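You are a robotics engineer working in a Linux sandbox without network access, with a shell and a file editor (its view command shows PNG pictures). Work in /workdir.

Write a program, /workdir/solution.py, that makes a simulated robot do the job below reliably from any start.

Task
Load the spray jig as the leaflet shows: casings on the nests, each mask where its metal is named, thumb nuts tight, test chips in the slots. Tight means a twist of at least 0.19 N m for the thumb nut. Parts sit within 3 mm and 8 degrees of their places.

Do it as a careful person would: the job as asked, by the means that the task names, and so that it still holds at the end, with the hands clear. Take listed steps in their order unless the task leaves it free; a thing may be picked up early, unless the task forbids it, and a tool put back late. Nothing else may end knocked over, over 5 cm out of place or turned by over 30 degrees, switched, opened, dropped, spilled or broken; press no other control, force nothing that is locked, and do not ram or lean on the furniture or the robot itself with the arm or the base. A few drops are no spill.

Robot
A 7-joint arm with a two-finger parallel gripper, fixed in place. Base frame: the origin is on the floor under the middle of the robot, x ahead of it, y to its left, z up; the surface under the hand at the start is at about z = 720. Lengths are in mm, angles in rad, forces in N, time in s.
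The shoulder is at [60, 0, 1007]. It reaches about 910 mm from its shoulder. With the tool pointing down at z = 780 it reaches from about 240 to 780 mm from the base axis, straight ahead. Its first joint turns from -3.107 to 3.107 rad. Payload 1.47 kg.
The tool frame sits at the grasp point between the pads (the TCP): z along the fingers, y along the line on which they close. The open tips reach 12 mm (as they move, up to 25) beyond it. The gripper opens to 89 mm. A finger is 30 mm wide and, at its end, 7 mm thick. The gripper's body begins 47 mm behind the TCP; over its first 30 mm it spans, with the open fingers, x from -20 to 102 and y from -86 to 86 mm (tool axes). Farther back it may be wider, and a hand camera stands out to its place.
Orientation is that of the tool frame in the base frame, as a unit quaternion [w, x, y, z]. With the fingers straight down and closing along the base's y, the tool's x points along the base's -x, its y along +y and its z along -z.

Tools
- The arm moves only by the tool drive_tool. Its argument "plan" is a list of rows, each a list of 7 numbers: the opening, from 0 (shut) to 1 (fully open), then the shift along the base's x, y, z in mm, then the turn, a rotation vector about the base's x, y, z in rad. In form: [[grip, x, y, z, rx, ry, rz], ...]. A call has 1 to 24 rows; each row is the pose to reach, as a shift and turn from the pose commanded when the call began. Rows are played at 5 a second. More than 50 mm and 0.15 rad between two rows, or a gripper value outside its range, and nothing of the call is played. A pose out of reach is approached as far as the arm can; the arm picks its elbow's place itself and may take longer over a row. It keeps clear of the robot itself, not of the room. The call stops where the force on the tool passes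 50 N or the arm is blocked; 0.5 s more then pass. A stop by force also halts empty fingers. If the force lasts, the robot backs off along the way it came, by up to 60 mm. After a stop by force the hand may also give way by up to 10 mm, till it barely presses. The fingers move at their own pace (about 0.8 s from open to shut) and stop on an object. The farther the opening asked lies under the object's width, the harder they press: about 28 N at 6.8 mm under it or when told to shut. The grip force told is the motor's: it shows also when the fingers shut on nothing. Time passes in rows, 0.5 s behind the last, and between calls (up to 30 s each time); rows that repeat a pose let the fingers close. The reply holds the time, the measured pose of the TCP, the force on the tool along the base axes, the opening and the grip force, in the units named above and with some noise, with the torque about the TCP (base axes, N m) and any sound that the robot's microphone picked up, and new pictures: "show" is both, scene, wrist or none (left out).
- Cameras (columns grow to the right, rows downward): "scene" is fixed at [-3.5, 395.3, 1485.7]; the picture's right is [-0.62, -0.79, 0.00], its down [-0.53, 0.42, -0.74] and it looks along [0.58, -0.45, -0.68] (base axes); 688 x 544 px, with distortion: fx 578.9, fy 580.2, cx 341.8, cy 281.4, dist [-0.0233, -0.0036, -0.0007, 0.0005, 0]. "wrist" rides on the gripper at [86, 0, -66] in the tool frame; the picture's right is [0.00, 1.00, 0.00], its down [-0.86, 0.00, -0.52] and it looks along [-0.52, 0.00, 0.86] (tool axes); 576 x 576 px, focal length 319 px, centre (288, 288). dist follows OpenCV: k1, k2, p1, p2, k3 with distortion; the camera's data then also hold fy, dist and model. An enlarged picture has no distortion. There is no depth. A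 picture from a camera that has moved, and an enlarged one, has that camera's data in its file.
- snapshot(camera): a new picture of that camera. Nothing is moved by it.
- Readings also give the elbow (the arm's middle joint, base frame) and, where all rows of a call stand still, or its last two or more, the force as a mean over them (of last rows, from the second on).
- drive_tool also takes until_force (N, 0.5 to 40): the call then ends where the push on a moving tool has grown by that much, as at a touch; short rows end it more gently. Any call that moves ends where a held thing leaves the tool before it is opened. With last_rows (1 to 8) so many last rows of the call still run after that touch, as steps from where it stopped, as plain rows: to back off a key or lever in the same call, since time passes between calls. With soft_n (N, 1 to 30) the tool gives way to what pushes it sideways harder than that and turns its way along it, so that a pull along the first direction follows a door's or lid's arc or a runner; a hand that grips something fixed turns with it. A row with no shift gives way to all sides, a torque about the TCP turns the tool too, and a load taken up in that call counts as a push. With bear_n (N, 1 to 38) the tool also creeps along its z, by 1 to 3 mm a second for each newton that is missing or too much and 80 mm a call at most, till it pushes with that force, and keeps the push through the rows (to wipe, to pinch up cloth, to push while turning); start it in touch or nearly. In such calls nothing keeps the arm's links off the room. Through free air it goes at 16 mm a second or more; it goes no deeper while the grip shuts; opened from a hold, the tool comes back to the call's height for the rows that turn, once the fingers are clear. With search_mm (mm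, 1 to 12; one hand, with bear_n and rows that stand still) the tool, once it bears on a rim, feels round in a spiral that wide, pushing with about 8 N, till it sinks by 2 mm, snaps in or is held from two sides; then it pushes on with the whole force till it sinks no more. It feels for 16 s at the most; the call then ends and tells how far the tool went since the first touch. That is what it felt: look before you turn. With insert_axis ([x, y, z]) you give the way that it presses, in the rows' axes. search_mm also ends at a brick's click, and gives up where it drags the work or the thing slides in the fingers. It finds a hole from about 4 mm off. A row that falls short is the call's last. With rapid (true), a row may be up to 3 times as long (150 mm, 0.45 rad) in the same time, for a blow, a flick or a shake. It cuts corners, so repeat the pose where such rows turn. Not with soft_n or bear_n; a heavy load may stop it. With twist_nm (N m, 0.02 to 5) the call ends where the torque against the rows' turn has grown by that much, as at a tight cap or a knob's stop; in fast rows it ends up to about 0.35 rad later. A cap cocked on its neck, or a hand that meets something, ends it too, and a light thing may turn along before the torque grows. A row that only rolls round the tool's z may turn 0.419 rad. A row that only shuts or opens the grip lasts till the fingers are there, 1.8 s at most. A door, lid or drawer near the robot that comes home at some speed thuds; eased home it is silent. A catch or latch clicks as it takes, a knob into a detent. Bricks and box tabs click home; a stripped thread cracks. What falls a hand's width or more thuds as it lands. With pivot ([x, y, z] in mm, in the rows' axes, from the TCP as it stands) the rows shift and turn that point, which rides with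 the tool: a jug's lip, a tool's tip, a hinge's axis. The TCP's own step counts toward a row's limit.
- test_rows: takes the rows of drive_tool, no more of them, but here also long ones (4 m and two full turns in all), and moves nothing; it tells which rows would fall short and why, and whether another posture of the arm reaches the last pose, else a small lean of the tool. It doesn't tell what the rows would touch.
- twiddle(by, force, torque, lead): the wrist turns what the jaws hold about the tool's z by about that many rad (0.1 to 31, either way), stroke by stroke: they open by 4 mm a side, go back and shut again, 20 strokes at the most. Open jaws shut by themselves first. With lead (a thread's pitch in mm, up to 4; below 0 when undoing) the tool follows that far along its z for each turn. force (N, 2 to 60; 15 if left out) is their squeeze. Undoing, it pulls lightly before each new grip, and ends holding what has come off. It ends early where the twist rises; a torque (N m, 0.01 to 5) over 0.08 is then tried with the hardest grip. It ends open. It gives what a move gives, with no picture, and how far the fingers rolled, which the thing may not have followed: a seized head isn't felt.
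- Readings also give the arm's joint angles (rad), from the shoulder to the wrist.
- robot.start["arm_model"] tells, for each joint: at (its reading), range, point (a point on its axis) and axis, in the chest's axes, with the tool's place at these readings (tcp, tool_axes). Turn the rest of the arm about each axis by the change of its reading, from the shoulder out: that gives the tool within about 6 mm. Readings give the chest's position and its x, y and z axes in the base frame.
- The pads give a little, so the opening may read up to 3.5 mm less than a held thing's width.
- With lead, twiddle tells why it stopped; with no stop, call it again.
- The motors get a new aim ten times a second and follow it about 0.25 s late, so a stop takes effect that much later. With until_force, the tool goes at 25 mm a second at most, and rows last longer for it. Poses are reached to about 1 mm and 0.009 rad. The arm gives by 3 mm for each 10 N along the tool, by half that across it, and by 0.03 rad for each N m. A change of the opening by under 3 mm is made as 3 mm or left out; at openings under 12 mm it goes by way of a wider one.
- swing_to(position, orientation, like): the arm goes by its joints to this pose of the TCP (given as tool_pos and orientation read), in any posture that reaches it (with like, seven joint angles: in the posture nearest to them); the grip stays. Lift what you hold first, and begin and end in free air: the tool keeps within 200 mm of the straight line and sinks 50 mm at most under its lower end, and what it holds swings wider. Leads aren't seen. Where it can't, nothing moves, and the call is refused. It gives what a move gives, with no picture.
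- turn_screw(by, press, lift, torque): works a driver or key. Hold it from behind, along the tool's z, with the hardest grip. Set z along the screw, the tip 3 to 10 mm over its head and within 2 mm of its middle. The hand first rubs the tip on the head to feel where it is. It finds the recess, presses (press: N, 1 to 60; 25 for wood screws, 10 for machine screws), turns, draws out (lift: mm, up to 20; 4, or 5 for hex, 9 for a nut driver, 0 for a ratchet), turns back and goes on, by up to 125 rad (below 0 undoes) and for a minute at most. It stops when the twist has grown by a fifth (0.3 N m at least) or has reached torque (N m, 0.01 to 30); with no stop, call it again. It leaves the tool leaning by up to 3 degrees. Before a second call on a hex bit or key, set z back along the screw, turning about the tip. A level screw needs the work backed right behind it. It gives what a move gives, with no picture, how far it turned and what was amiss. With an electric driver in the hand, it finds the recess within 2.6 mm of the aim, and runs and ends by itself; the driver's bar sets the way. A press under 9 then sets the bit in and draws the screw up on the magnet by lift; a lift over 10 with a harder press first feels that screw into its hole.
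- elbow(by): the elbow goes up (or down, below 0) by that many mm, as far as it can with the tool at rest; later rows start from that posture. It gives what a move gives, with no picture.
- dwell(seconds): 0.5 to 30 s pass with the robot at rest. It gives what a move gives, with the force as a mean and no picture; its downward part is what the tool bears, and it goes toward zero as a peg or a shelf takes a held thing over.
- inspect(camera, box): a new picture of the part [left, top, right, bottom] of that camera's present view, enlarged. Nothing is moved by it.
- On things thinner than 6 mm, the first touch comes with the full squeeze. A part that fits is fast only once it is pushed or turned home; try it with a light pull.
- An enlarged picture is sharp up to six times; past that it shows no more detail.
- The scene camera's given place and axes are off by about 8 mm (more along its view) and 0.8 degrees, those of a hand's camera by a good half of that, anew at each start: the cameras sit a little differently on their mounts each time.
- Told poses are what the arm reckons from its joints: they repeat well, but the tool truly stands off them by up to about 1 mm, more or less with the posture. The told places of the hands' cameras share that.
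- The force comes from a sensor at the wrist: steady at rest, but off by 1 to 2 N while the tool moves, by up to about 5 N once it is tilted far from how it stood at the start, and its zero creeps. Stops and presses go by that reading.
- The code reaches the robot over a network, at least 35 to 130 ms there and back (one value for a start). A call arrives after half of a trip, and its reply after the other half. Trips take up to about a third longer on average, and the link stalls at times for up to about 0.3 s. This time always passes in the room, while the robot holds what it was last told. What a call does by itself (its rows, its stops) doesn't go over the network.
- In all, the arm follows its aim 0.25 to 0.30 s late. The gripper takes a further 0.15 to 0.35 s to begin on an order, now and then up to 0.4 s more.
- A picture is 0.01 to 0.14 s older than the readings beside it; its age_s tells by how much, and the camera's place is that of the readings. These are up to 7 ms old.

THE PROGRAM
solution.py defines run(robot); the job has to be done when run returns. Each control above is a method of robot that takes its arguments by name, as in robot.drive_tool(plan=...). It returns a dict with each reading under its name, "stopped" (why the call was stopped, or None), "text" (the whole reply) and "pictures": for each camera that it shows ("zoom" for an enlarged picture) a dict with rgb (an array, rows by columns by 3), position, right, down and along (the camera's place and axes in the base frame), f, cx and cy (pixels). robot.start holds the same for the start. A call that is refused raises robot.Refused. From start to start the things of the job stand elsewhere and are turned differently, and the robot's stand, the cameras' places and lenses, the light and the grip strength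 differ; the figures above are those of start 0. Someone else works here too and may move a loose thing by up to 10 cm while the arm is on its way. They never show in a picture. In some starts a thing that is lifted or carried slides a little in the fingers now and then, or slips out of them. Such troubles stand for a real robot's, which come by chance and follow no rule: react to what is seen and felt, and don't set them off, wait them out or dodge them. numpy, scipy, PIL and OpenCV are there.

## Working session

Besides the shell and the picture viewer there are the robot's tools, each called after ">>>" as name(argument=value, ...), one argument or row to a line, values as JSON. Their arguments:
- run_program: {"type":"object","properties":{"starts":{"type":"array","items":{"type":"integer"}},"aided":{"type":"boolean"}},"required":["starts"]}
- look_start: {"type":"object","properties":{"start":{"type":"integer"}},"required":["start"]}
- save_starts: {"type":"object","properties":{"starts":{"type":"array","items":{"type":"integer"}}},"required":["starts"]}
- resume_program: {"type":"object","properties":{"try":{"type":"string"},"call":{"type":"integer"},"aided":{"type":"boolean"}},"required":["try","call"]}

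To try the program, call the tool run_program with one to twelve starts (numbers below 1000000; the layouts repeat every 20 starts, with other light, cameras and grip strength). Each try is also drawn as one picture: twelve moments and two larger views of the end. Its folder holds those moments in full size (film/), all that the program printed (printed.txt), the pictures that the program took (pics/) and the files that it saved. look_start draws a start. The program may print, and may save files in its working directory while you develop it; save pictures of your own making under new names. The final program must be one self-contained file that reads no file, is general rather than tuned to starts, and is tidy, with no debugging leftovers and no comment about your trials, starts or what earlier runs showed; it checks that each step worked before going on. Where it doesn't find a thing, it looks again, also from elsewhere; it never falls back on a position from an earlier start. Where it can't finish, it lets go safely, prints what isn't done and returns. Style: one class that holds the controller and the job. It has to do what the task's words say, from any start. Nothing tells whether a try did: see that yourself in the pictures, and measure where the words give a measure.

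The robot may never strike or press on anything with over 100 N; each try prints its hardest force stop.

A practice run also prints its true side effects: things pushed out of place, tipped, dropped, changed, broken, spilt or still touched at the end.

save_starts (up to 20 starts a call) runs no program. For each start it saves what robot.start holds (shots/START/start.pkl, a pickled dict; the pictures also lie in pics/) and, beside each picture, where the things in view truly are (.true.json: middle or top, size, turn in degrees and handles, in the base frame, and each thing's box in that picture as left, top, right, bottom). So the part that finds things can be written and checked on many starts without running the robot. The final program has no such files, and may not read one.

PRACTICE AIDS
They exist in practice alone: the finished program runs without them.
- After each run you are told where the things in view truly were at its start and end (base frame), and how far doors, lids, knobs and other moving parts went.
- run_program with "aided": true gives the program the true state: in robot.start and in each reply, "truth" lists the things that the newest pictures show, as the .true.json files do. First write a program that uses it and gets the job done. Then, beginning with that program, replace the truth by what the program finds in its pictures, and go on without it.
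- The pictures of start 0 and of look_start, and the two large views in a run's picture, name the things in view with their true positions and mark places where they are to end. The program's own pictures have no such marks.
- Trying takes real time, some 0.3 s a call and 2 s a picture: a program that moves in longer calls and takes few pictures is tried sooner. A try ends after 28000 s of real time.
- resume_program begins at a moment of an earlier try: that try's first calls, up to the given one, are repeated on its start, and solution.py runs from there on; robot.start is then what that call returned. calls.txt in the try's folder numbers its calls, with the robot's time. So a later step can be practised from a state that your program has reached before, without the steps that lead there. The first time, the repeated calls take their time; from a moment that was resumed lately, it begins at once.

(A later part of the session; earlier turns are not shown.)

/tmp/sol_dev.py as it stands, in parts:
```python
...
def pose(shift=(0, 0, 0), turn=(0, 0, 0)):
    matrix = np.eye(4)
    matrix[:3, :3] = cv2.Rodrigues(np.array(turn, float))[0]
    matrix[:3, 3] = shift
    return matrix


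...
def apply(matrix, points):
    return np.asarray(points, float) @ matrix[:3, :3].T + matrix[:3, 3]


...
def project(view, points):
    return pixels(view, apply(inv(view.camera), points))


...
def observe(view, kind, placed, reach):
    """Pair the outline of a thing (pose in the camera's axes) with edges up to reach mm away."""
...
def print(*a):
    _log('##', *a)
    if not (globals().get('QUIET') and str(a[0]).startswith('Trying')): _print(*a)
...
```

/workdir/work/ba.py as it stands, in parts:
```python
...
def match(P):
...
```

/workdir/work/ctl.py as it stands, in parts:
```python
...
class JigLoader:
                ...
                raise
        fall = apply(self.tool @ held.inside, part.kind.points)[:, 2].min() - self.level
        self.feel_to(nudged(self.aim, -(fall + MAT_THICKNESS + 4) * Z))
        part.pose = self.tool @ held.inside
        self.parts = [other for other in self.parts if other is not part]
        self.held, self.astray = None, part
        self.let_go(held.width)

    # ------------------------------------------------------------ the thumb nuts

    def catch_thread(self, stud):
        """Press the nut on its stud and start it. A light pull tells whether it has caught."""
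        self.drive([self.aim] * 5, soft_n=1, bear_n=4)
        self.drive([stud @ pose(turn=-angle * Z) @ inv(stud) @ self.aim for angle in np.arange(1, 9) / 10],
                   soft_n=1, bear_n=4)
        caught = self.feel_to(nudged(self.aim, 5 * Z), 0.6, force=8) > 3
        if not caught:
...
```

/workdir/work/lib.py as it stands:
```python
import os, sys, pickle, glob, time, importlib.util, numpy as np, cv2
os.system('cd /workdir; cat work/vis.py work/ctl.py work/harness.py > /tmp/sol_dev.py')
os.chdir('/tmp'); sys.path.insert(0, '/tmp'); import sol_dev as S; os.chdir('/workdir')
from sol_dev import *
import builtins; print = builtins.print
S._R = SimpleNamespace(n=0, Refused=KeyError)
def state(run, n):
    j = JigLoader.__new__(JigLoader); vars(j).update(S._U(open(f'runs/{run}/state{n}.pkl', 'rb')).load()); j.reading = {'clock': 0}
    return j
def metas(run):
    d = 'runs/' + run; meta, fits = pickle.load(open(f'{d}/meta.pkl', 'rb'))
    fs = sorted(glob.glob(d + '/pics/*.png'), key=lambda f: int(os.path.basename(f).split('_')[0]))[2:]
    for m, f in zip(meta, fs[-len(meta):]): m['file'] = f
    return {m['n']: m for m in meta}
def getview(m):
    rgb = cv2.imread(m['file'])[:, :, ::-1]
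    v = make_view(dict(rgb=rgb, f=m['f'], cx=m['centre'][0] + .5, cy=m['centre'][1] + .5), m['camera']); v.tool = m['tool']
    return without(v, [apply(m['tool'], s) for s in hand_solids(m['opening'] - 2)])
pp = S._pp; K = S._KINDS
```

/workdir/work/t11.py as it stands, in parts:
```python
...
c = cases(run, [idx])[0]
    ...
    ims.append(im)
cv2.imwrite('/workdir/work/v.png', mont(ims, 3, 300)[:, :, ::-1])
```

```bash
cd /workdir && sed 's/  */ /g; s/thumb nut //g; s/ 26 \[0. 0. 2.\]//' runs/034_start121/log.txt | awk '/nut slipped|the slipped/{f=1} f' | grep -E "plan|identify|see_in_hand" | cut -c1-170 | head -30; echo; sed 's/  */ /g; s/thumb nut //g; s/ 26 \[0. 0. 2.\]//' runs/034_start123/log.txt | awk '/FORCED/{f=1} f' | grep -E "plan|identify|FORCED|take_stock|see_again|##" | cut -c1-170 | head -75
```

```text
369/232 identify [640. 44. 738.] [ 604.4 116.9 736.6 -179.6 -0.2 -157. ] [0.85 0.77 0.76 0.75 0.73 0.72]
375/234 plan [ 604.3 117.2 735.9 -180. -0. -154.8] -> [608.5 121.1 735.9 180. 0. 180. ] c 0.4 in [ 0. -0. 18.8] head/lean [(0.44, -0.0), (0.0, 0.0)]
392/246 see_in_hand [ 0.02 -0.36 -0.78 0.23 -0.6 3.27] [0.86 0.87 0.88 0.88 0.88 0.87]
414/260 identify [608. 121. 738.] [609.2 121.6 736.6 178.8 -1.2 126.7] [0.88 0.84 0.83]
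421/262 plan [609.1 121.4 735.9 180. -0. 128.5] -> [608.5 121.1 735.9 180. 0. 150. ] c 0.3 in [-0. -0. 18.8] head/lean [(0.15, -0.0), (0.52, -0.0)]
437/274 see_in_hand [ 0.04 -0.41 -0.23 0.22 -1.22 -6.83] [0.88 0.88 0.88 0.88 0.88 0.87]
459/288 identify [608. 121. 738.] [609.3 120.5 736.7 179.8 -0.3 86.9] [0.89 0.87 0.86]
465/290 plan [609.2 120.4 735.9 180. -0. 85.6] -> [608.5 121.1 735.9 180. 0. 60. ] c 0.4 in [-0. 0. 18.8] head/lean [(0.71, -0.0), (0.26, -0.0)]
483/302 see_in_hand [ 0.02 -0.31 -0.45 -0.43 -0.63 4.5 ] [0.87 0.87 0.87 0.87 0.87 0.86]
504/316 identify [608. 121. 738.] [608.5 120.7 736.4 179.6 -0.2 -20.1] [0.88 0.84 0.83 0.82]
514/320 plan [608.4 120.7 735.9 180. -0. -20.1] -> [608.5 121.1 735.9 180. 0. -30. ] c 0.4 in [ 0. 0. 18.8] head/lean [(0.7, -0.0), (0.52, 0.0)]
531/332 see_in_hand [ 0.03 -0.38 -0.43 -0.27 -0.78 -5.72] [0.89 0.88 0.89 0.89 0.89 0.87]
552/346 identify [608. 121. 738.] [ 608.6 120.9 736.7 -180. -2.5 73. ] [0.87 0.86 0.83 0.82 0.81]
558/348 plan [ 608.4 120.7 735.9 -180. -0. 73.6] -> [608.5 121.1 735.9 180. 0. 60. ] c 0.3 in [-0. 0. 18.8] head/lean [(0.5, -0.0), (0.26, -0.0)]
574/360 see_in_hand [ 0.01 -0.35 -0.76 -0.59 -0.38 -1.41] [0.88 0.88 0.88 0.88 0.88 0.86]
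596/374 identify [608. 121. 738.] [608.6 120.9 736.4 179.6 -0.1 129.6] [0.9 0.84 0.83 0.82]
603/376 plan [608.5 120.8 735.9 180. -0. 129.4] -> [608.5 121.1 735.9 180. 0. 150. ] c 0.5 in [-0. -0. 18.8] head/lean [(-0.36, -0.0), (0.0, -0.0)]
621/388 see_in_hand [ 0.02 -0.35 -0.63 -0.09 -0.48 -2. ] [0.87 0.87 0.87 0.86 0.87 0.87]
642/402 identify [608. 121. 738.] [ 608.1 120.9 736.7 178.6 0.6 -164.9] [0.88 0.84 0.83]
651/406 plan [ 608. 120.8 735.9 180. 0. -168.4] -> [ 608.5 121.1 735.9 -180. 0. -120. ] c 0.4 in [-0. -0. 18.8] head/lean [(-0.06, -0.0), (0.79, -0.0)]
671/418 see_in_hand [ 0.01 -0.31 -0.95 -0.55 -0.39 -2.78] [0.88 0.87 0.88 0.88 0.88 0.87]
693/432 identify [608. 121. 738.] [609. 120.8 736.6 179.4 -0.9 101.9] [0.88 0.87 0.83 0.82 0.81 0.8 ]
699/434 plan [608.9 120.7 735.9 180. -0. 101.2] -> [608.5 121.1 735.9 180. 0. 150. ] c 0.4 in [ 0. -0. 18.8] head/lean [(-0.59, -0.0), (0.26, 0.0)]
719/446 see_in_hand [ 0.03 -0.44 -0.85 0.16 -0.84 3.11] [0.87 0.87 0.87 0.87 0.87 0.86]
740/460 identify [608. 121. 738.] [ 608.7 120.6 737. -179.8 -0.7 -30.4] [0.89 0.88 0.85 0.84]
746/462 plan [ 608.6 120.6 735.9 -180. -0. -30.3] -> [608.5 121.1 735.9 180. 0. -30. ] c 0.4 in [-0. -0. 18.8] head/lean [(-0.01, -0.0), (0.0, -0.0)]
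762/474 see_in_hand [ 0.04 -0.33 -0.18 0.28 -1.12 3.04] [0.87 0.87 0.87 0.87 0.88 0.86]
783/488 identify [608. 121. 738.] [609.2 120.6 737.2 179.6 -1.2 -3.9] [0.89 0.88 0.87 0.86]
790/490 plan [609. 120.6 735.9 180. -0. -6.1] -> [608.5 121.1 735.9 180. 0. -30. ] c 0.4 in [-0. -0. 18.8] head/lean [(0.42, -0.0), (0.0, -0.0)]
807/502 see_in_hand [ 0.03 -0.37 -0.39 0.09 -0.79 3.78] [0.87 0.87 0.87 0.87 0.88 0.87]

FORCED [ 633.5 -220.6 784.5 -0.9 -0.2 12.3]
## Trying again: forced drop
200/128 identify [ 633. -221. 737.] [ 639.9 -226.7 762.8 -14.2 28.6 -116.5] [0.86 0.83 0.82 0.81 0.8 0.79]
200/128 plan [ 639.9 -226.7 762.8 -14.2 28.6 -116.5] -> [ 629.1 -190.1 773. 0. 0. 165.3] c 1.3 in [-0. -0. 23.8] head/lean [(1.46, 0.56), (0.01, 0.01)]
212/132 see_again [ 0.69 -0. 0. -0. -0. -0.3 ] [0.86 0.87]
FORCED [ 548.4 -24. 778.4 -1. 4. -142.9]
## Trying again: forced drop
242/150 identify [548. -24. 737.] [ 519.9 -36.7 735.2 179.1 1. -147.1] [0.82 0.73]
249/152 plan [ 519.9 -36.7 735.1 180. 0. -148.8] -> [ 549.2 132.1 735.1 -180. 0. -120. ] c 0.4 in [-0. 0. 18.8] head/lean [(0.02, -0.0), (0.52, -0.0)]
255/155 see_again [-0.44 0.06 0. -0. 0. -5.37] [0.83 0.83]
## Trying again: the was set down to be gripped anew
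296/184 identify [549. 132. 737.] None [0.8 0.77 0.76 0.75 0.74]
312/192 take_stock tes:510,229,91 tes:510,279,90 cas:725,220,-10 cas:724,290,8 cas:654,220,172 cas:583,219,176 cas:654,290,3 cas:583,289,-175 thu:541,-377,4 thu:540,-440,
318/194 plan [550.4 132.3 735.1 0. 0. 0.9] -> [ 629.7 -190. 772.9 0. 0. -29.6] c -1.3 in [-0. 0. 20.8] head/lean [(0.28, -0.0), (-0.26, -0.0)]
322/197 see_again [ 2.52 0.75 0. 0. 0. -1.13] [0.76 0.76 0.49]
## Trying again: the fingers did not close on the thumb nut
344/211 identify [553. 133. 737.] None [0.82 0.81 0.8 0.79]
359/219 take_stock tes:510,229,91 tes:510,279,90 cas:725,220,-10 cas:654,220,172 cas:583,220,176 cas:724,291,8 cas:583,290,-174 cas:654,290,3 thu:539,-378,-2 thu:540,-440
366/221 plan [598.4 106.9 735.1 0. 0. -0. ] -> [ 629.3 -190.5 772.8 0. 0. -14.7] c -1.3 in [ 0. 0. 20.8] head/lean [(-0.0, -0.0), (-0.26, -0.0)]
369/224 see_again [ 3.2 -0.83 0. 0. 0. 10.03] [0.76 0.76 0.5 ]
440/272 plan [ 539.3 -378. 735.1 0. 0. -2.5] -> [ 629. -105.6 773.9 0. 0. 0.3] c -1.2 in [ 0. 0. 21.8] head/lean [(-0.31, -0.0), (-0.26, -0.0)]
443/275 see_again [-0.66 0.65 0. 0. 0. 9.66] [0.95 0.96 0.56]
FORCED [ 571.4 -238.8 798.5 -2. -6.4 14.3]
## Trying again: forced drop
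481/299 identify [ 571. -239. 737.] [ 603.4 -274. 735.2 -179.3 -0. 165.2] [0.87 0.77 0.76]
## Trying again: a is off its place
501/309 identify [ 630. -190. 737.] [ 628.1 -183. 771.8 153.5 -10.9 -9.9] [0.8 0.77 0.76 0.72 0.49 0.48]
501/309 plan [ 628.1 -183. 771.8 153.5 -10.9 -9.9] -> [ 491.7 -298.6 740.9 112.1 -42.8 -0.8] c 4.0 in [-4. -0. 19.1] head/lean [(-1.04, -0.08), (-1.32, 0.74)]
511/313 see_again [-0.04 0.02 0. 0. 0. 0. ] [0.91 0.91]
## Trying again: the was set down to be gripped anew
553/340 identify [ 492. -299. 737.] [ 491.5 -293.3 739.5 -82.7 -86.9 -174.1] [0.89 0.88 0.87 0.85 0.84 0.63]
559/342 plan [ 603.4 -274. 735.1 -180. -0. 164.7] -> [ 572.2 -346.4 735.1 -180. 0. -120. ] c 0.6 in [-0. 0. 18.8] head/lean [(-1.58, -0.0), (-0.26, -0.0)]
568/345 see_again [ 0.01 0.38 0. 0. -0. -3.3 ] [0.9 0.89]
## Trying again: the was set down to be gripped anew
605/370 identify [ 572. -346. 737.] [ 573. -346.6 735.3 179. -0.4 -171.5] [0.85 0.77 0.76 0.75]
612/372 plan [ 491.4 -293.2 739.5 -82.7 -90. -174.2] -> [ 491.7 -298.6 737.8 0. -25.8 90. ] c 3.5 in [-4.8 0. 23.6] head/lean [(-1.34, -0.4), (-1.57, 0.72)]
618/375 see_again [-0.21 -0.42 0. -0. 0. -0.03] [0.96 0.96]
## Trying again: the was set down to be gripped anew
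651/398 identify [ 492. -299. 737.] [ 492.9 -294.8 736.2 1.5 -0.5 98.8] [0.94 0.93 0.57 0.56]
657/400 plan [ 573.1 -346.6 735.1 180. -0. -167.9] -> [ 572.2 -346.4 735.1 180. 0. 150. ] c 0.4 in [ 0. -0. 18.8] head/lean [(-0.05, -0.0), (-0.79, 0.0)]
664/403 see_again [ 0.02 -0.54 0. -0. -0. -1.44] [0.88 0.88]
## Trying again: the was set down to be gripped anew
697/426 identify [ 572. -346. 737.] [ 571.4 -345.2 735. 179.7 1.9 -39.6] [0.83 0.82 0.72 0.71 0.7 ]
704/428 plan [ 492.8 -294.6 735.1 0. -0. 96.9] -> [ 629.5 -190.2 772.9 0. 0. 105.3] c -1.2 in [-0. 0. 21.8] head/lean [(-0.66, -0.0), (-0.52, 0.0)]
707/430 see_again [-0.5 -0.34 0. -0. 0. 6.32] [0.95 0.95]
FORCED [ 684.2 -156.7 788.1 -34.8 29.9 144.7]
## Trying again: forced drop
750/456 identify [ 684. -157. 737.] None [0.81 0.8 0.7 0.69 0.67 0.66]
767/466 take_stock thu:572,-345,-39 tes:510,229,91 tes:510,280,90 cas:725,221,-10 cas:654,220,172 cas:725,291,8 cas:584,220,176 cas:654,291,3 cas:583,290,-175 thu:540,-44
774/468 plan [ 730. -191. 735.1 0. 0. -3. ] -> [ 629.6 -190.3 772.6 0. 0. 0.3] c -0.9 in [ 0. 0. 21.8] head/lean [(-0.84, -0.0), (-0.78, -0.0)]
 see_again failed [np.float64(0.4), np.float64(0.84), np.float64(0.87)]
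## Trying again: the may be upside down
792/480 identify [ 730. -191. 737.] [ 731.2 -193.3 734.8 179.4 2.3 -166.3] [0.84 0.71 0.7 ]
798/482 plan [ 731. -193.4 735.1 180. 0. -164.7] -> [ 491.7 -286.6 735.1 -180. 0. -120. ] c 0.7 in [ 0. 0. 18.8] head/lean [(-1.04, -0.0), (-0.26, 0.0)]
806/485 see_again [-0.56 0.17 0. -0. 0. -1.91] [0.87 0.87]
## Trying again: the was set down to be gripped anew
845/512 identify [ 492. -287. 737.] None [0.81 0.74 0.73 0.72]
858/520 take_stock thu:572,-345,-39 tes:510,229,91 tes:510,280,90 cas:725,220,-10 cas:583,220,176 cas:654,220,172 cas:724,291,8 cas:654,290,3 cas:583,290,-175 thu:540,-44
868/524 plan [ 495.8 -284.2 735.1 0. 0. 1.4] -> [ 629.7 -190.2 772.9 0. 0. 15.4] c -1.3 in [ 0. 0. 20.8] head/lean [(-0.5, -0.0), (-0.26, -0.0)]
872/527 see_again [-0.81 -4.22 0. 0. 0. 2.18] [0.41 0.76 0.54]
## Trying again: the has shifted in the fingers
966/604 identify [ 492. -286. 737.] [ 493.2 -284.6 735.7 179.5 1.1 90.4] [0.83 0.76 0.75]
973/606 plan [ 493.1 -284.6 735.1 180. 0. 88.9] -> [ 491.7 -286.6 735.1 180. 0. 150. ] c 0.4 in [-0. 0. 18.8] head/lean [(-1.07, -0.0), (0.0, -0.0)]
982/609 see_again [-0.15 -0.26 0. -0. -0. -3.69] [0.92 0.92]
## Trying again: the was set down to be gripped anew
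1016/632 identify [ 492. -287. 737.] [ 492. -286.5 735.5 180. -0.6 -58.2] [0.83 0.82 0.78 0.77 0.76]
1023/634 plan [ 492. -286.5 735.1 180. -0. -57.6] -> [ 491.7 -286.6 735.1 180. 0. -30. ] c 0.5 in [-0. 0. 18.8] head/lean [(-0.74, -0.0), (-0.26, -0.0)]
1030/637 see_again [-0.62 0.11 0. 0. 0. -3.7 ] [0.88 0.87]
## Trying again: the was set down to be gripped anew
1064/660 identify [ 492. -287. 737.] None [0.82 0.77 0.76]
1083/670 take_stock thu:572,-345,-39 tes:510,229,91 tes:509,280,90 cas:654,220,172 cas:725,291,8 cas:584,220,176 cas:725,221,-10 cas:583,290,-174 cas:655,290,3 thu:539,-4
1090/672 plan [ 571.5 -345.2 735.1 180. 0. -38.7] -> [ 491.7 -394.3 735.1 180. 0. -0. ] c 0.8 in [ 0. 0. 18.8] head/lean [(-1.46, -0.0), (-0.79, 0.0)]
1105/675 see_again [-0.02 0.16 0. 0. 0. -3.19] [0.92 0.93]
## Trying again: the was set down to be gripped anew
1137/698 identify [ 492. -394. 737.] None [0.81 0.8 0.78 0.77 0.76]
```

```bash
cd /workdir/work && cat t11.py | head -40; cat > t18.py <<'EOF'
from lib import *
# usage: RUN:N:kind:x,y,z,rx,ry,rz ...  -> crops of the last 3 views up to N with and without overlay
rows = []
for arg in sys.argv[1:]:
    run, n, kind, p = arg.split(':'); kind = K[kind.replace('_', ' ')]; p = np.array(p.split(','), float); M = metas(run)
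    T = pose(p[:3], Rotation.from_euler('xyz', p[3:], degrees=True).as_rotvec())
    ns = [k for k in sorted(M) if k <= int(n)][-3:]; row = []
    for k in ns:
        v = getview(M[k]); c = project(v, T[:3, 3]); s = 5; h = 26
        im = cv2.imread(M[k]['file']); A = np.array([[s, 0, -s * (c[0] - h)], [0, s, -s * (c[1] - h)]], float)
        im = cv2.warpAffine(im, A, (2 * h * s,) * 2, flags=cv2.INTER_CUBIC); im = (255 * (im / 255.) ** 0.6).astype(np.uint8); ov = im.copy()
        o = observe(v, kind, inv(v.camera) @ T, 0.6)
        for uv, w, g in zip(project(v, apply(T, o.points)), o.weight, o.gap):
            good = w * np.exp(-(g / (0.6 + 0.7 * o.pixel)) ** 4)
            cv2.circle(ov, tuple((A @ np.r_[uv, 1]).round().astype(int).tolist()), 2, (0, int(255 * good), int(255 * (1 - good))), -1)
        row += [im, ov]
    rows.append(np.hstack(row))
cv2.imwrite('work/v.png', np.vstack(rows))
EOF
python3 t18.py 034_start123:184:thumb_nut:549.5,132.3,735.1,180,0,0 034_start123:604:thumb_nut:493.1,-284.6,735.1,180,0,0 034_start121:260:thumb_nut:609.1,121.4,735.9,180,0,0 034_start123:398:thumb_nut:492.8,-294.6,735.1,0,0,0
```

```text
from t8 import *
from mont import mont
run, idx = sys.argv[1], int(sys.argv[2])
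c = cases(run, [idx])[0]
keep = {}
f = JigLoader.identify
def g(self, views, kind, spot): keep.update(views=views, kind=kind, j=self); return f(self, views, kind, spot)
JigLoader.identify = g
print(go(c))
views, kind, j = keep['views'], keep['kind'], keep['j']
order = np.argsort(S._EV)[::-1]
for i in order[:8:2]:
    P = S._EP[i]; pts = apply(P, kind.points); body = apply(P, kind.body)
    print(pp(P), round(S._EV[i], 2), 'raw', [round(refine([v], kind, P, (0.01,)*3+(0,0,0), 0.6)[1], 2) for v in views], 'sink %.1f float %.1f' % ((views[0].ground(pts) - pts[:, 2]).max(), (body[:, 2] - j.height_map(2)(body)).min()), 'col %.1f' % colour_gap(np.median([colour_of(v, [pts]) for v in views], axis=0), kind.colour), 'before', [round(refine([v], kind, P, (1, 1, 0, 0, 0, 0.02), 1.5)[1], 2) for v in j.bare])
P = S._EP[order[0]]; ims = []
for v in views:
    u, w = project(v, P[:3, 3]); r = 1.8 * kind.radius * v.f / norm(P[:3, 3] - v.camera[:3, 3]); s = 150 / r; A = np.array([[s, 0, 150 - s * u], [0, s, 150 - s * w]])
    im = cv2.warpAffine((v.rgb * (0.6 + 0.4 * v.clear[..., None])).astype(np.uint8), A, (300, 300)).copy()
    o = observe(v, kind, inv(v.camera) @ P, 0.6)
    for p, cl, wt in zip(project(v, apply(P, o.points)), o.clear, o.weight): cv2.circle(im, (A @ (*p, 1)).round().astype(int).tolist(), 1, (0, 255, 0) if wt > .5 else (255, 0, 0) if cl else (0, 0, 255), -1)
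    ims.append(im)
cv2.imwrite('/workdir/work/v.png', mont(ims, 3, 300)[:, :, ::-1])
```

View /workdir/work/v.png

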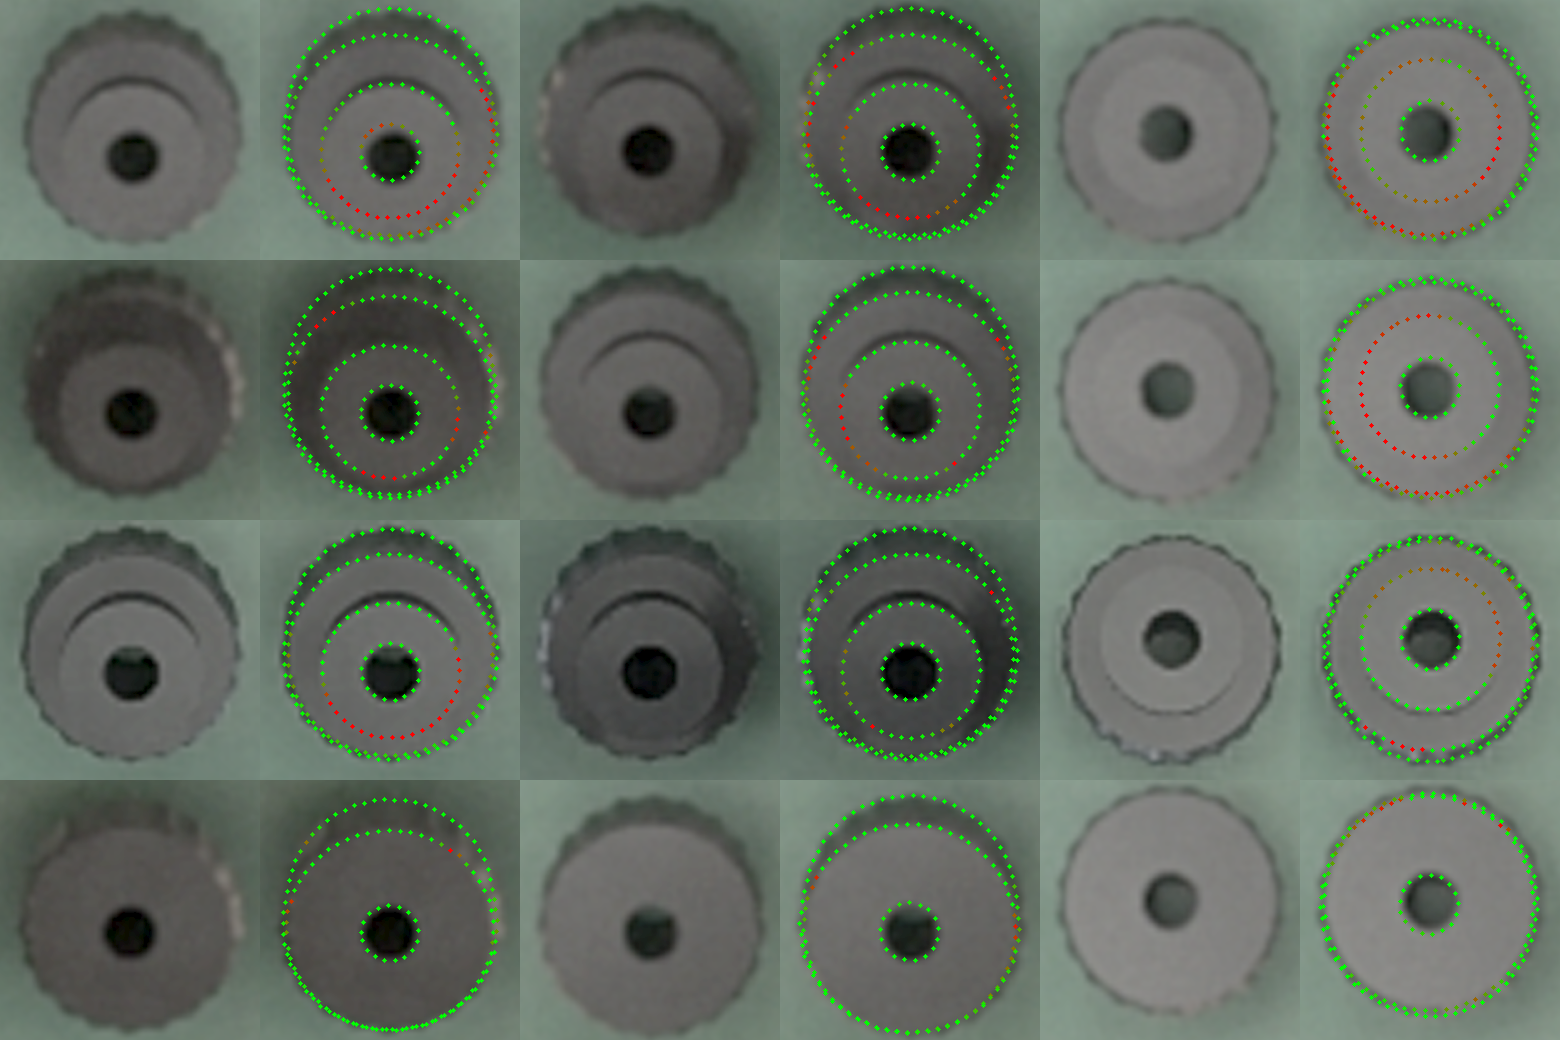

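```bash
cd /workdir && python3 - <<'EOF'
import glob, re, numpy as np, collections
S = collections.defaultdict(list); I = collections.defaultdict(list)
for f in sorted(glob.glob('runs/02[5-9]*/log.txt') + glob.glob('runs/03*/log.txt')):
    kind = None
    for l in open(f):
        m = re.match(r'\S+ plan ([a-z ]+) \[([^\]]*)\]', l)
        if m: kind = m[1].split()[-1]; p = np.array(m[2].split(), float); up = abs(p[3]) + abs(p[4]) < 1
        m = re.match(r'\S+ see_again \[.*\] \[(.*)\]', l)
        if m and up: S[kind].append((max(map(float, m[1].split()[:2])), f[5:-8]))
        m = re.match(r'\S+ identify ([a-z ]+) \[[^\]]*\] None \[(.*)\]', l)
        if m: I[m[1].split()[-1]].append(float(m[2].split()[0]))
for k, v in S.items(): print(k, len(v), sorted(v)[:12])
for k, v in I.items(): print(k, sorted(v)[::-1])
EOF
sed 's/  */ /g; s/thumb nut //g; s/ 26 \[0. 0. 2.\]//' runs/034_start122/log.txt | awk '/667.1/{f=1} f' | grep -E "plan|identify|FORCED|take_stock|see_again|##|search_near|sits" | cut -c1-170 | head -32
```

```text
mask 80 [(0.9, '029_start114'), (0.94, '029_start115'), (0.95, '029_start113'), (0.96, '029_start112'), (0.97, '027_start16'), (0.97, '027_start32'), (0.97, '029_start112'), (0.98, '027_start17'), (0.99, '025_start100'), (0.99, '025_start102'), (0.99, '025_start106'), (0.99, '027_start16')]
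chip 24 [(0.85, '025_start102'), (0.9, '025_start100'), (0.9, '027_start16'), (0.92, '027_start18'), (0.93, '027_start17'), (0.94, '027_start27'), (0.96, '027_start16'), (0.96, '027_start29'), (0.97, '025_start100'), (0.97, '027_start17'), (0.97, '027_start18'), (0.97, '027_start27')]
casing 169 [(0.92, '025_start109'), (0.93, '030_start118'), (0.95, '033_start120'), (0.96, '025_start111'), (0.96, '027_start29'), (0.96, '029_start112'), (0.96, '030_start116'), (0.97, '025_start105'), (0.97, '029_start114'), (0.97, '033_start116'), (0.97, '033_start117'), (0.97, '033_start119')]
nut 66 [(0.76, '034_start123'), (0.76, '034_start123'), (0.76, '034_start123'), (0.76, '034_start123'), (0.8, '025_start106'), (0.82, '034_start122'), (0.85, '025_start106'), (0.86, '034_start122'), (0.87, '027_start18'), (0.88, '034_start124'), (0.89, '034_start122'), (0.9, '025_start106')]
None 1 [(0.99, '032_start116')]
casing [0.8, 0.79, 0.79, 0.79, 0.79, 0.79, 0.79, 0.79, 0.79, 0.79, 0.79, 0.79, 0.79, 0.78, 0.78, 0.77, 0.77, 0.77, 0.77, 0.77, 0.76, 0.76, 0.76, 0.76, 0.76, 0.76, 0.76, 0.75, 0.75, 0.75, 0.75, 0.75, 0.75, 0.75, 0.75, 0.75, 0.75, 0.74, 0.74, 0.74, 0.74, 0.74, 0.74, 0.74, 0.74, 0.74, 0.73, 0.73, 0.73, 0.73, 0.73, 0.73, 0.73, 0.73, 0.73, 0.73, 0.73, 0.73, 0.73, 0.73, 0.73, 0.73, 0.73, 0.73, 0.72, 0.72, 0.72, 0.72, 0.72, 0.72, 0.72, 0.72, 0.72, 0.72, 0.71, 0.71, 0.71, 0.71, 0.71, 0.71, 0.71, 0.71, 0.71, 0.71, 0.71, 0.71, 0.7, 0.7, 0.7, 0.7, 0.7, 0.7, 0.7, 0.69, 0.69, 0.69, 0.69, 0.69, 0.69, 0.69, 0.69, 0.69, 0.69, 0.69, 0.69, 0.69, 0.69, 0.69, 0.69, 0.69, 0.69, 0.69, 0.69, 0.68, 0.68, 0.68, 0.68, 0.68, 0.68, 0.68, 0.68, 0.68, 0.68, 0.68, 0.68, 0.68, 0.68, 0.68, 0.68, 0.68, 0.67, 0.67, 0.67, 0.67, 0.67, 0.67, 0.67, 0.67, 0.67, 0.67, 0.67, 0.67, 0.67, 0.67, 0.66, 0.66, 0.66, 0.66, 0.66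, 0.66, 0.66, 0.66, 0.66, 0.66, 0.66, 0.66, 0.66, 0.65, 0.65, 0.65, 0.65, 0.65, 0.65, 0.65, 0.65, 0.65, 0.65, 0.64, 0.64, 0.64, 0.63, 0.63, 0.63, 0.63, 0.63, 0.62, 0.62, 0.6, 0.6, 0.58, 0.57, 0.56, 0.56, 0.56, 0.54, 0.54, 0.54, 0.54, 0.53, 0.53, 0.53, 0.53, 0.53, 0.53, 0.52, 0.52, 0.52, 0.52, 0.52, 0.51, 0.51, 0.51, 0.51, 0.51, 0.51, 0.5, 0.5, 0.5, 0.5, 0.49, 0.49, 0.49, 0.49, 0.49, 0.49, 0.49, 0.49, 0.49, 0.48, 0.48, 0.48, 0.48, 0.48, 0.48, 0.48, 0.47, 0.47, 0.47, 0.47, 0.47, 0.47, 0.46, 0.46, 0.46, 0.46, 0.46, 0.46, 0.46, 0.45, 0.45, 0.45, 0.45, 0.45, 0.45, 0.45, 0.44, 0.44, 0.44, 0.44, 0.44, 0.44, 0.44, 0.44, 0.44, 0.44, 0.44, 0.44, 0.44, 0.43, 0.43, 0.43, 0.43, 0.43, 0.42, 0.42, 0.42, 0.42, 0.42, 0.42, 0.42, 0.42, 0.42, 0.42, 0.42, 0.42, 0.41, 0.41, 0.41, 0.41, 0.41, 0.41, 0.4, 0.4, 0.4, 0.4, 0.4, 0.4, 0.4, 0.4, 0.4, 0.4, 0.4, 0.39, 0.39, 0.39, 0.39, 0.39, 0.39, 0.39, 0.39, 0.39, 0.39, 0.39, 0.39, 0.39, 0.38, 0.38, 0.38, 0.38, 0.38, 0.38, 0.38, 0.38, 0.38, 0.38, 0.38, 0.37, 0.37, 0.36, 0.36, 0.36, 0.36, 0.36, 0.36, 0.35, 0.35, 0.35, 0.35, 0.34, 0.34, 0.34, 0.33, 0.33, 0.33, 0.33, 0.32, 0.3, 0.3, 0.3, 0.3, 0.29, 0.29, 0.28, 0.28, 0.28, 0.26, 0.24, 0.23, 0.16]
chip [0.9, 0.8, 0.76, 0.69, 0.51, 0.49, 0.48, 0.47, 0.45, 0.44, 0.43, 0.4, 0.38, 0.22]
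mask [0.98, 0.97, 0.97, 0.96, 0.96, 0.95, 0.94]
nut [0.82, 0.82, 0.81, 0.81, 0.81, 0.8]
FORCED [ 667.1 -203. 799.3 -0.2 -0.7 49.1]
## Trying again: forced drop
409/266 identify [ 667. -203. 738.] [ 659.6 -203.1 768.8 1.1 -0.1 154.1] [0.9 0.89 0.54 0.52]
409/266 search_near True (array([ 659.3, -203. , 767.4, 0. , -0. , 151.2]), False)
409/266 plan [ 659.3 -203. 767.4 0. -0. 151.2] -> [ 629.6 -104.6 773.4 0. 0. 165.2] c -1.2 in [-0. 0. 21.8] head/lean [(-0.5, -0.0), (-0.26, 0.0)]
418/270 see_again [-0.27 -0.21 0. 0. 0. -3.53] [0.82 0.81]
447/290 sits True [-0.02 -0.11 0.18 -0.56 -0.07 0.15] [1.]
447/290 sits True [-0.48 0.08 0.63 0.65 -0.09 0.05] [0.99]
447/290 sits True [-0.1 -0.48 0.53 0.18 0.22 0.06] [1.]
447/290 sits True [-0.42 0.25 0.87 -1.02 -1.32 0.89] [0.9]
447/290 sits False [-3.41 2.53 0.7 -2.11 -0.6 0.98] [0.94]
## Trying again: a is off its place
462/299 identify [ 631. -105. 738.] [ 627.1 -102.6 775.1 6.1 0.3 -134.9] [0.95 0.94 0.64 0.63 0.6 0.58]
462/299 search_near True (array([ 626.7, -102.3, 775. , 0. , 0. , -136.5]), False)
462/299 plan [ 626.7 -102.3 775. 0. 0. -136.5] -> [ 630. -105. 774. 0. 0. -149.6] c -1.2 in [ 0. 0. 21.8] head/lean [(-0.29, -0.0), (-0.52, -0.0)]
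469/302 see_again [ 0.46 -0.34 0. -0. 0. -6.03] [0.86 0.86]
## Trying again: the slipped out of the fingers
494/318 identify [ 627. -102. 738.] [ 609.3 -101.9 772. -90.9 26.5 78.6] [0.83 0.82 0.81 0.8 0.79 0.78]
494/318 search_near True (array([ 609.3, -101.9, 772. , -90.9, 26.5, 78.6]), False)
494/318 plan [ 609.3 -101.9 772. -90.9 26.5 78.6] -> [ 492.7 -298.3 741.8 -112.1 42.8 89.2] c 3.2 in [ 2. -0. 23.6] head/lean [(-0.19, -0.08), (0.18, 0.19)]
501/321 see_again [ 0.27 -0.6 0. -0. 0. -0.61] [0.85 0.84]
## Trying again: the was set down to be gripped anew
540/348 identify [ 493. -298. 738.] [ 497.3 -301.8 739.7 90. -3.2 -70.7] [0.86 0.85 0.84 0.83 0.82 0.71]
540/348 search_near True (array([ 497.3, -301.5, 740.4, 90. , -0. , -70.6]), False)
545/350 sits True [ 0.16 -0. 0.19 -0.7 -0.09 0.19] [1.]
545/350 sits True [-0.41 0.07 0.75 0.41 -0.25 -0.06] [0.99]
545/350 sits True [ 0.03 -0.38 0.49 -0.03 0.33 0.03] [1.]
545/350 sits True [-0.23 0.37 0.95 -2.24 -1.28 0.61] [0.87]
545/350 plan [ 497.3 -301.5 740.4 90. -0. -70.6] -> [ 492.7 -298.3 738.7 25.8 0. -120. ] c 3.6 in [-1.5 -0. 23.1] head/lean [(0.34, 0.72), (-0.52, -0.4)]
548/353 see_again [-0.1 -0.63 0. -0. -0. -0.19] [0.82 0.84]
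## Trying again: the was set down to be gripped anew
588/378 identify [ 493. -298. 738.] [ 503.1 -305.8 737.7 1.5 1.1 -9.8] [0.96 0.95 0.56]
```

```bash
cd /workdir && sed 's/  */ /g; s/thumb nut //g; s/ 26 \[0. 0. 2.\]//' runs/034_start122/log.txt | awk '/^418\/270/{f=1} /^447/{f=0} f' | cut -c1-170; sed 's/  */ /g; s/thumb nut //g; s/ 26 \[0. 0. 2.\]//' runs/034_start122/log.txt | awk '/^469\/302/{f=1} /^494/{f=0} f' | cut -c1-170;  sed 's/  */ /g; s/thumb nut //g; s/ 26 \[0. 0. 2.\]//' runs/034_start122/log.txt | awk '/^588\/378/{f=1} /FORCED/{f=0} f' | cut -c1-170
```

```text
418/270 see_again [-0.27 -0.21 0. 0. 0. -3.53] [0.82 0.81]
426/275 pick op 24.1 27.1 err [ 0.22 0. -0.43 0.25 0.05 -0.05]
430/279 see_in_hand [ 0.01 0.28 -0.13 -0.49 0.24 1.08] [0.97 0.96 0.97 0.97 0.97 0.97]
430/280 follow [-1.36 2.03 -0.82 0. 0. 0.2 ] [0.95 0.95]
435/283 feel_to [-0. 0.19 4.25] [0.1, 0.0, 0.3]
441/286 catch_thread True [ -0.88 -0.09 25.01 -156.25 88.2 -0.18] [0.0, 0.3, 0.0]
441/286 lower_in True [-0.8 -0.31 3.75] [0.0, 0.3, 0.0]
469/302 see_again [ 0.46 -0.34 0. -0. 0. -6.03] [0.86 0.86]
## Trying again: the slipped out of the fingers
@ 309 recover
588/378 follow [-1.93 1.09 0.02 0. 0. 0.12] [0.49 0.63]
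588/378 identify [ 493. -298. 738.] [ 503.1 -305.8 737.7 1.5 1.1 -9.8] [0.96 0.95 0.56]
588/378 laid_to_rest [ 503. -305.9 736. 0. 0. -3.8] [0.91 0.95]
588/378 search_near True (array([ 503. , -305.9, 736. , 0. , 0. , -3.8]), False)
595/380 follow [ 1.72 -1.54 -0. 0. 0. -0.14] [0.95 0.95]
595/380 sits True [ 0.11 0.08 0.2 -0.79 -0.15 0.24] [1.]
595/380 sits True [-0.5 0.24 0.52 0.37 0.31 0.17] [0.98]
595/380 sits True [ 0.04 -0.26 0.21 -0.12 0.45 -0. ] [1.]
595/380 sits True [-0.24 0.54 1.05 -2.13 -1.34 0.9 ] [0.88]
595/380 check_jig [-0.463, 0.019, 0.269, 2.494, 0.384, 0.202, -0.555]
@ 380 transfer
595/380 plan [ 503. -305.9 736. 0. 0. -3.8] -> [629.4 -20.2 773.9 0. 0. 0.4] c -1.2 in [-0. 0. 21.8] head/lean [(-0.33, -0.0), (-0.25, 0.0)]
597/382 see_again [-0.47 -0.32 0. 0. -0. 2.26] [0.96 0.96]
613/393 pick op 24.1 27.4 err [-0.15 0. 0.17 -0.02 -0.11 0.06]
623/401 see_in_hand [ 0.01 0.3 -0.88 -0.09 0.27 0.02] [0.96 0.99 0.98 0.98 0.96 0.97]
623/402 follow [1.13 0.32 0.24 0. 0. 0.02] [0.84 0.84]
627/405 feel_to [-0.33 -0.07 2.9 ] [-0.1, -0.1, -0.2]
633/408 drive SHORT [ 0. 0. -5. -0. -0. 0.] [-0.065, 0.548, 0.033, 1.808, -0.024, 0.785, 1.037] [1.7, -0.1, -5.0] clock: 632.8 | tool_pos: [630.1, -19.9, 795.5] | orienta
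633/408 catch_thread True [ -0.37 -0.06 21.41 155.83 -90.09 -0. ] [1.7, -0.1, -5.0]
633/408 lower_in True [-0.63 -0.27 0.3 ] [1.7, -0.1, -5.0]
@ 410 transfer
636/410 plan [ 540.9 -439.6 736. 0. 0. -0.7] -> [ 631.1 -104.8 774.1 0. 0. 15.4] c -1.2 in [ 0. 0. 21.8] head/lean [(-0.54, -0.0), (-0.25, -0.0)]
 see_again failed [np.float64(0.0), np.float64(0.0)]
## Trying again: the is not as it was
@ 413 recover
655/422 follow [0. 0. 0. 0. 0. 0.] [0.13 0.13]
655/422 identify [ 541. -440. 738.] [ 582.2 -479. 737.7 -0.7 -0.4 -75.4] [0.83 0.82 0.52 0.51 0.49]
655/422 laid_to_rest [ 582.7 -479.5 736. -0. -0. -75.9] [0.78 0.83]
655/422 search_near True (array([ 582.7, -479.5, 736. , -0. , -0. , -75.9]), False)
662/424 follow [-1.12 0.22 -0.37 0. 0. 0.06] [0.97 0.97]
662/424 sits True [ 0.16 0.04 0.23 -0.77 0. 0.21] [1.]
662/424 sits True [-0.48 0.19 0.51 0.48 -0.07 -0. ] [1.]
662/424 sits True [ 0.03 -0.27 0.57 0.38 1.01 0.12] [1.]
662/424 sits True [-0.15 0.4 0.83 -0.65 -1.03 0.51] [0.89]
662/424 sits True [-0.17 -0.12 0.94 0.27 -0.54 0.44] [0.92]
662/424 check_jig [-0.555, 0.028, 0.356, 2.484, 0.367, 0.202, -0.543]
@ 424 transfer
662/424 plan [ 582.7 -479.5 736. -0. -0. -75.9] -> [ 515.8 -418.1 736. 0. 0. -60. ] c 0.4 in [-0.2 -0. 21.8] head/lean [(-0.8, 0.08), (-0.52, 0.08)]
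666/427 see_again [-0.98 0.2 0. 0. -0. -5.57] [0.94 0.95]
683/438 pick op 24.1 26.8 err [ 0.27 0. -0.25 -0.24 0.12 -0.03]
687/442 see_in_hand [ 0.07 0.27 -0.51 1.04 0.83 -0.62] [0.99 0.97 0.98 0.99 0.98 0.99]
691/445 feel_to [-0.39 -0.22 3.1 ] [0.0, 0.0, 0.2]
691/445 lower_in True [-0.39 -0.22 0.6 ] [0.0, 0.0, 0.2]
## Trying again: the was set down to be gripped anew
@ 447 recover
708/456 follow [ 0. 0. 0. 0. 0. -0.] [0.12 0.13]
708/456 identify [ 516. -418. 738.] [ 515.6 -418. 737.5 0.5 -0.4 16.7] [0.95 0.94 0.56 0.55]
708/456 laid_to_rest [ 515.4 -418. 736. 0. -0. 19.2] [0.91 0.95]
708/456 search_near True (array([ 515.4, -418. , 736. , 0. , -0. , 19.2]), False)
715/458 follow [-0.1 -0.3 -0.03 0. 0. -0.13] [0.95 0.95]
715/458 sits True [-0.02 0.07 0.27 -0.69 -0.01 0.23] [1.]
715/458 sits True [-0.55 0.11 0.68 0.41 -0.23 -0.06] [1.]
715/458 sits True [-0.04 -0.32 0.37 0.03 0.56 0.03] [1.]
715/458 sits True [-0.31 0.44 0.94 -0.8 -1.23 0. ] [0.9]
715/458 sits True [-0.3 -0.16 1.02 0.3 -0.76 0.83] [0.93]
715/458 check_jig [-0.569, 0.026, 0.374, 2.491, 0.375, 0.199, -0.552]
@ 458 transfer
715/458 plan [ 515.4 -418. 736. 0. -0. 19.2] -> [ 629.9 -104.9 773.7 0. 0. 75.4] c -1.2 in [-0. -0. 21.8] head/lean [(-0.97, -0.0), (0.01, 0.0)]
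720/461 see_again [-0.2 -0.1 0. -0. 0. -7.24] [0.92 0.93]
736/472 pick op 24.1 27.3 err [-0.14 0. 0.17 -0.16 -0.04 -0.34]
```

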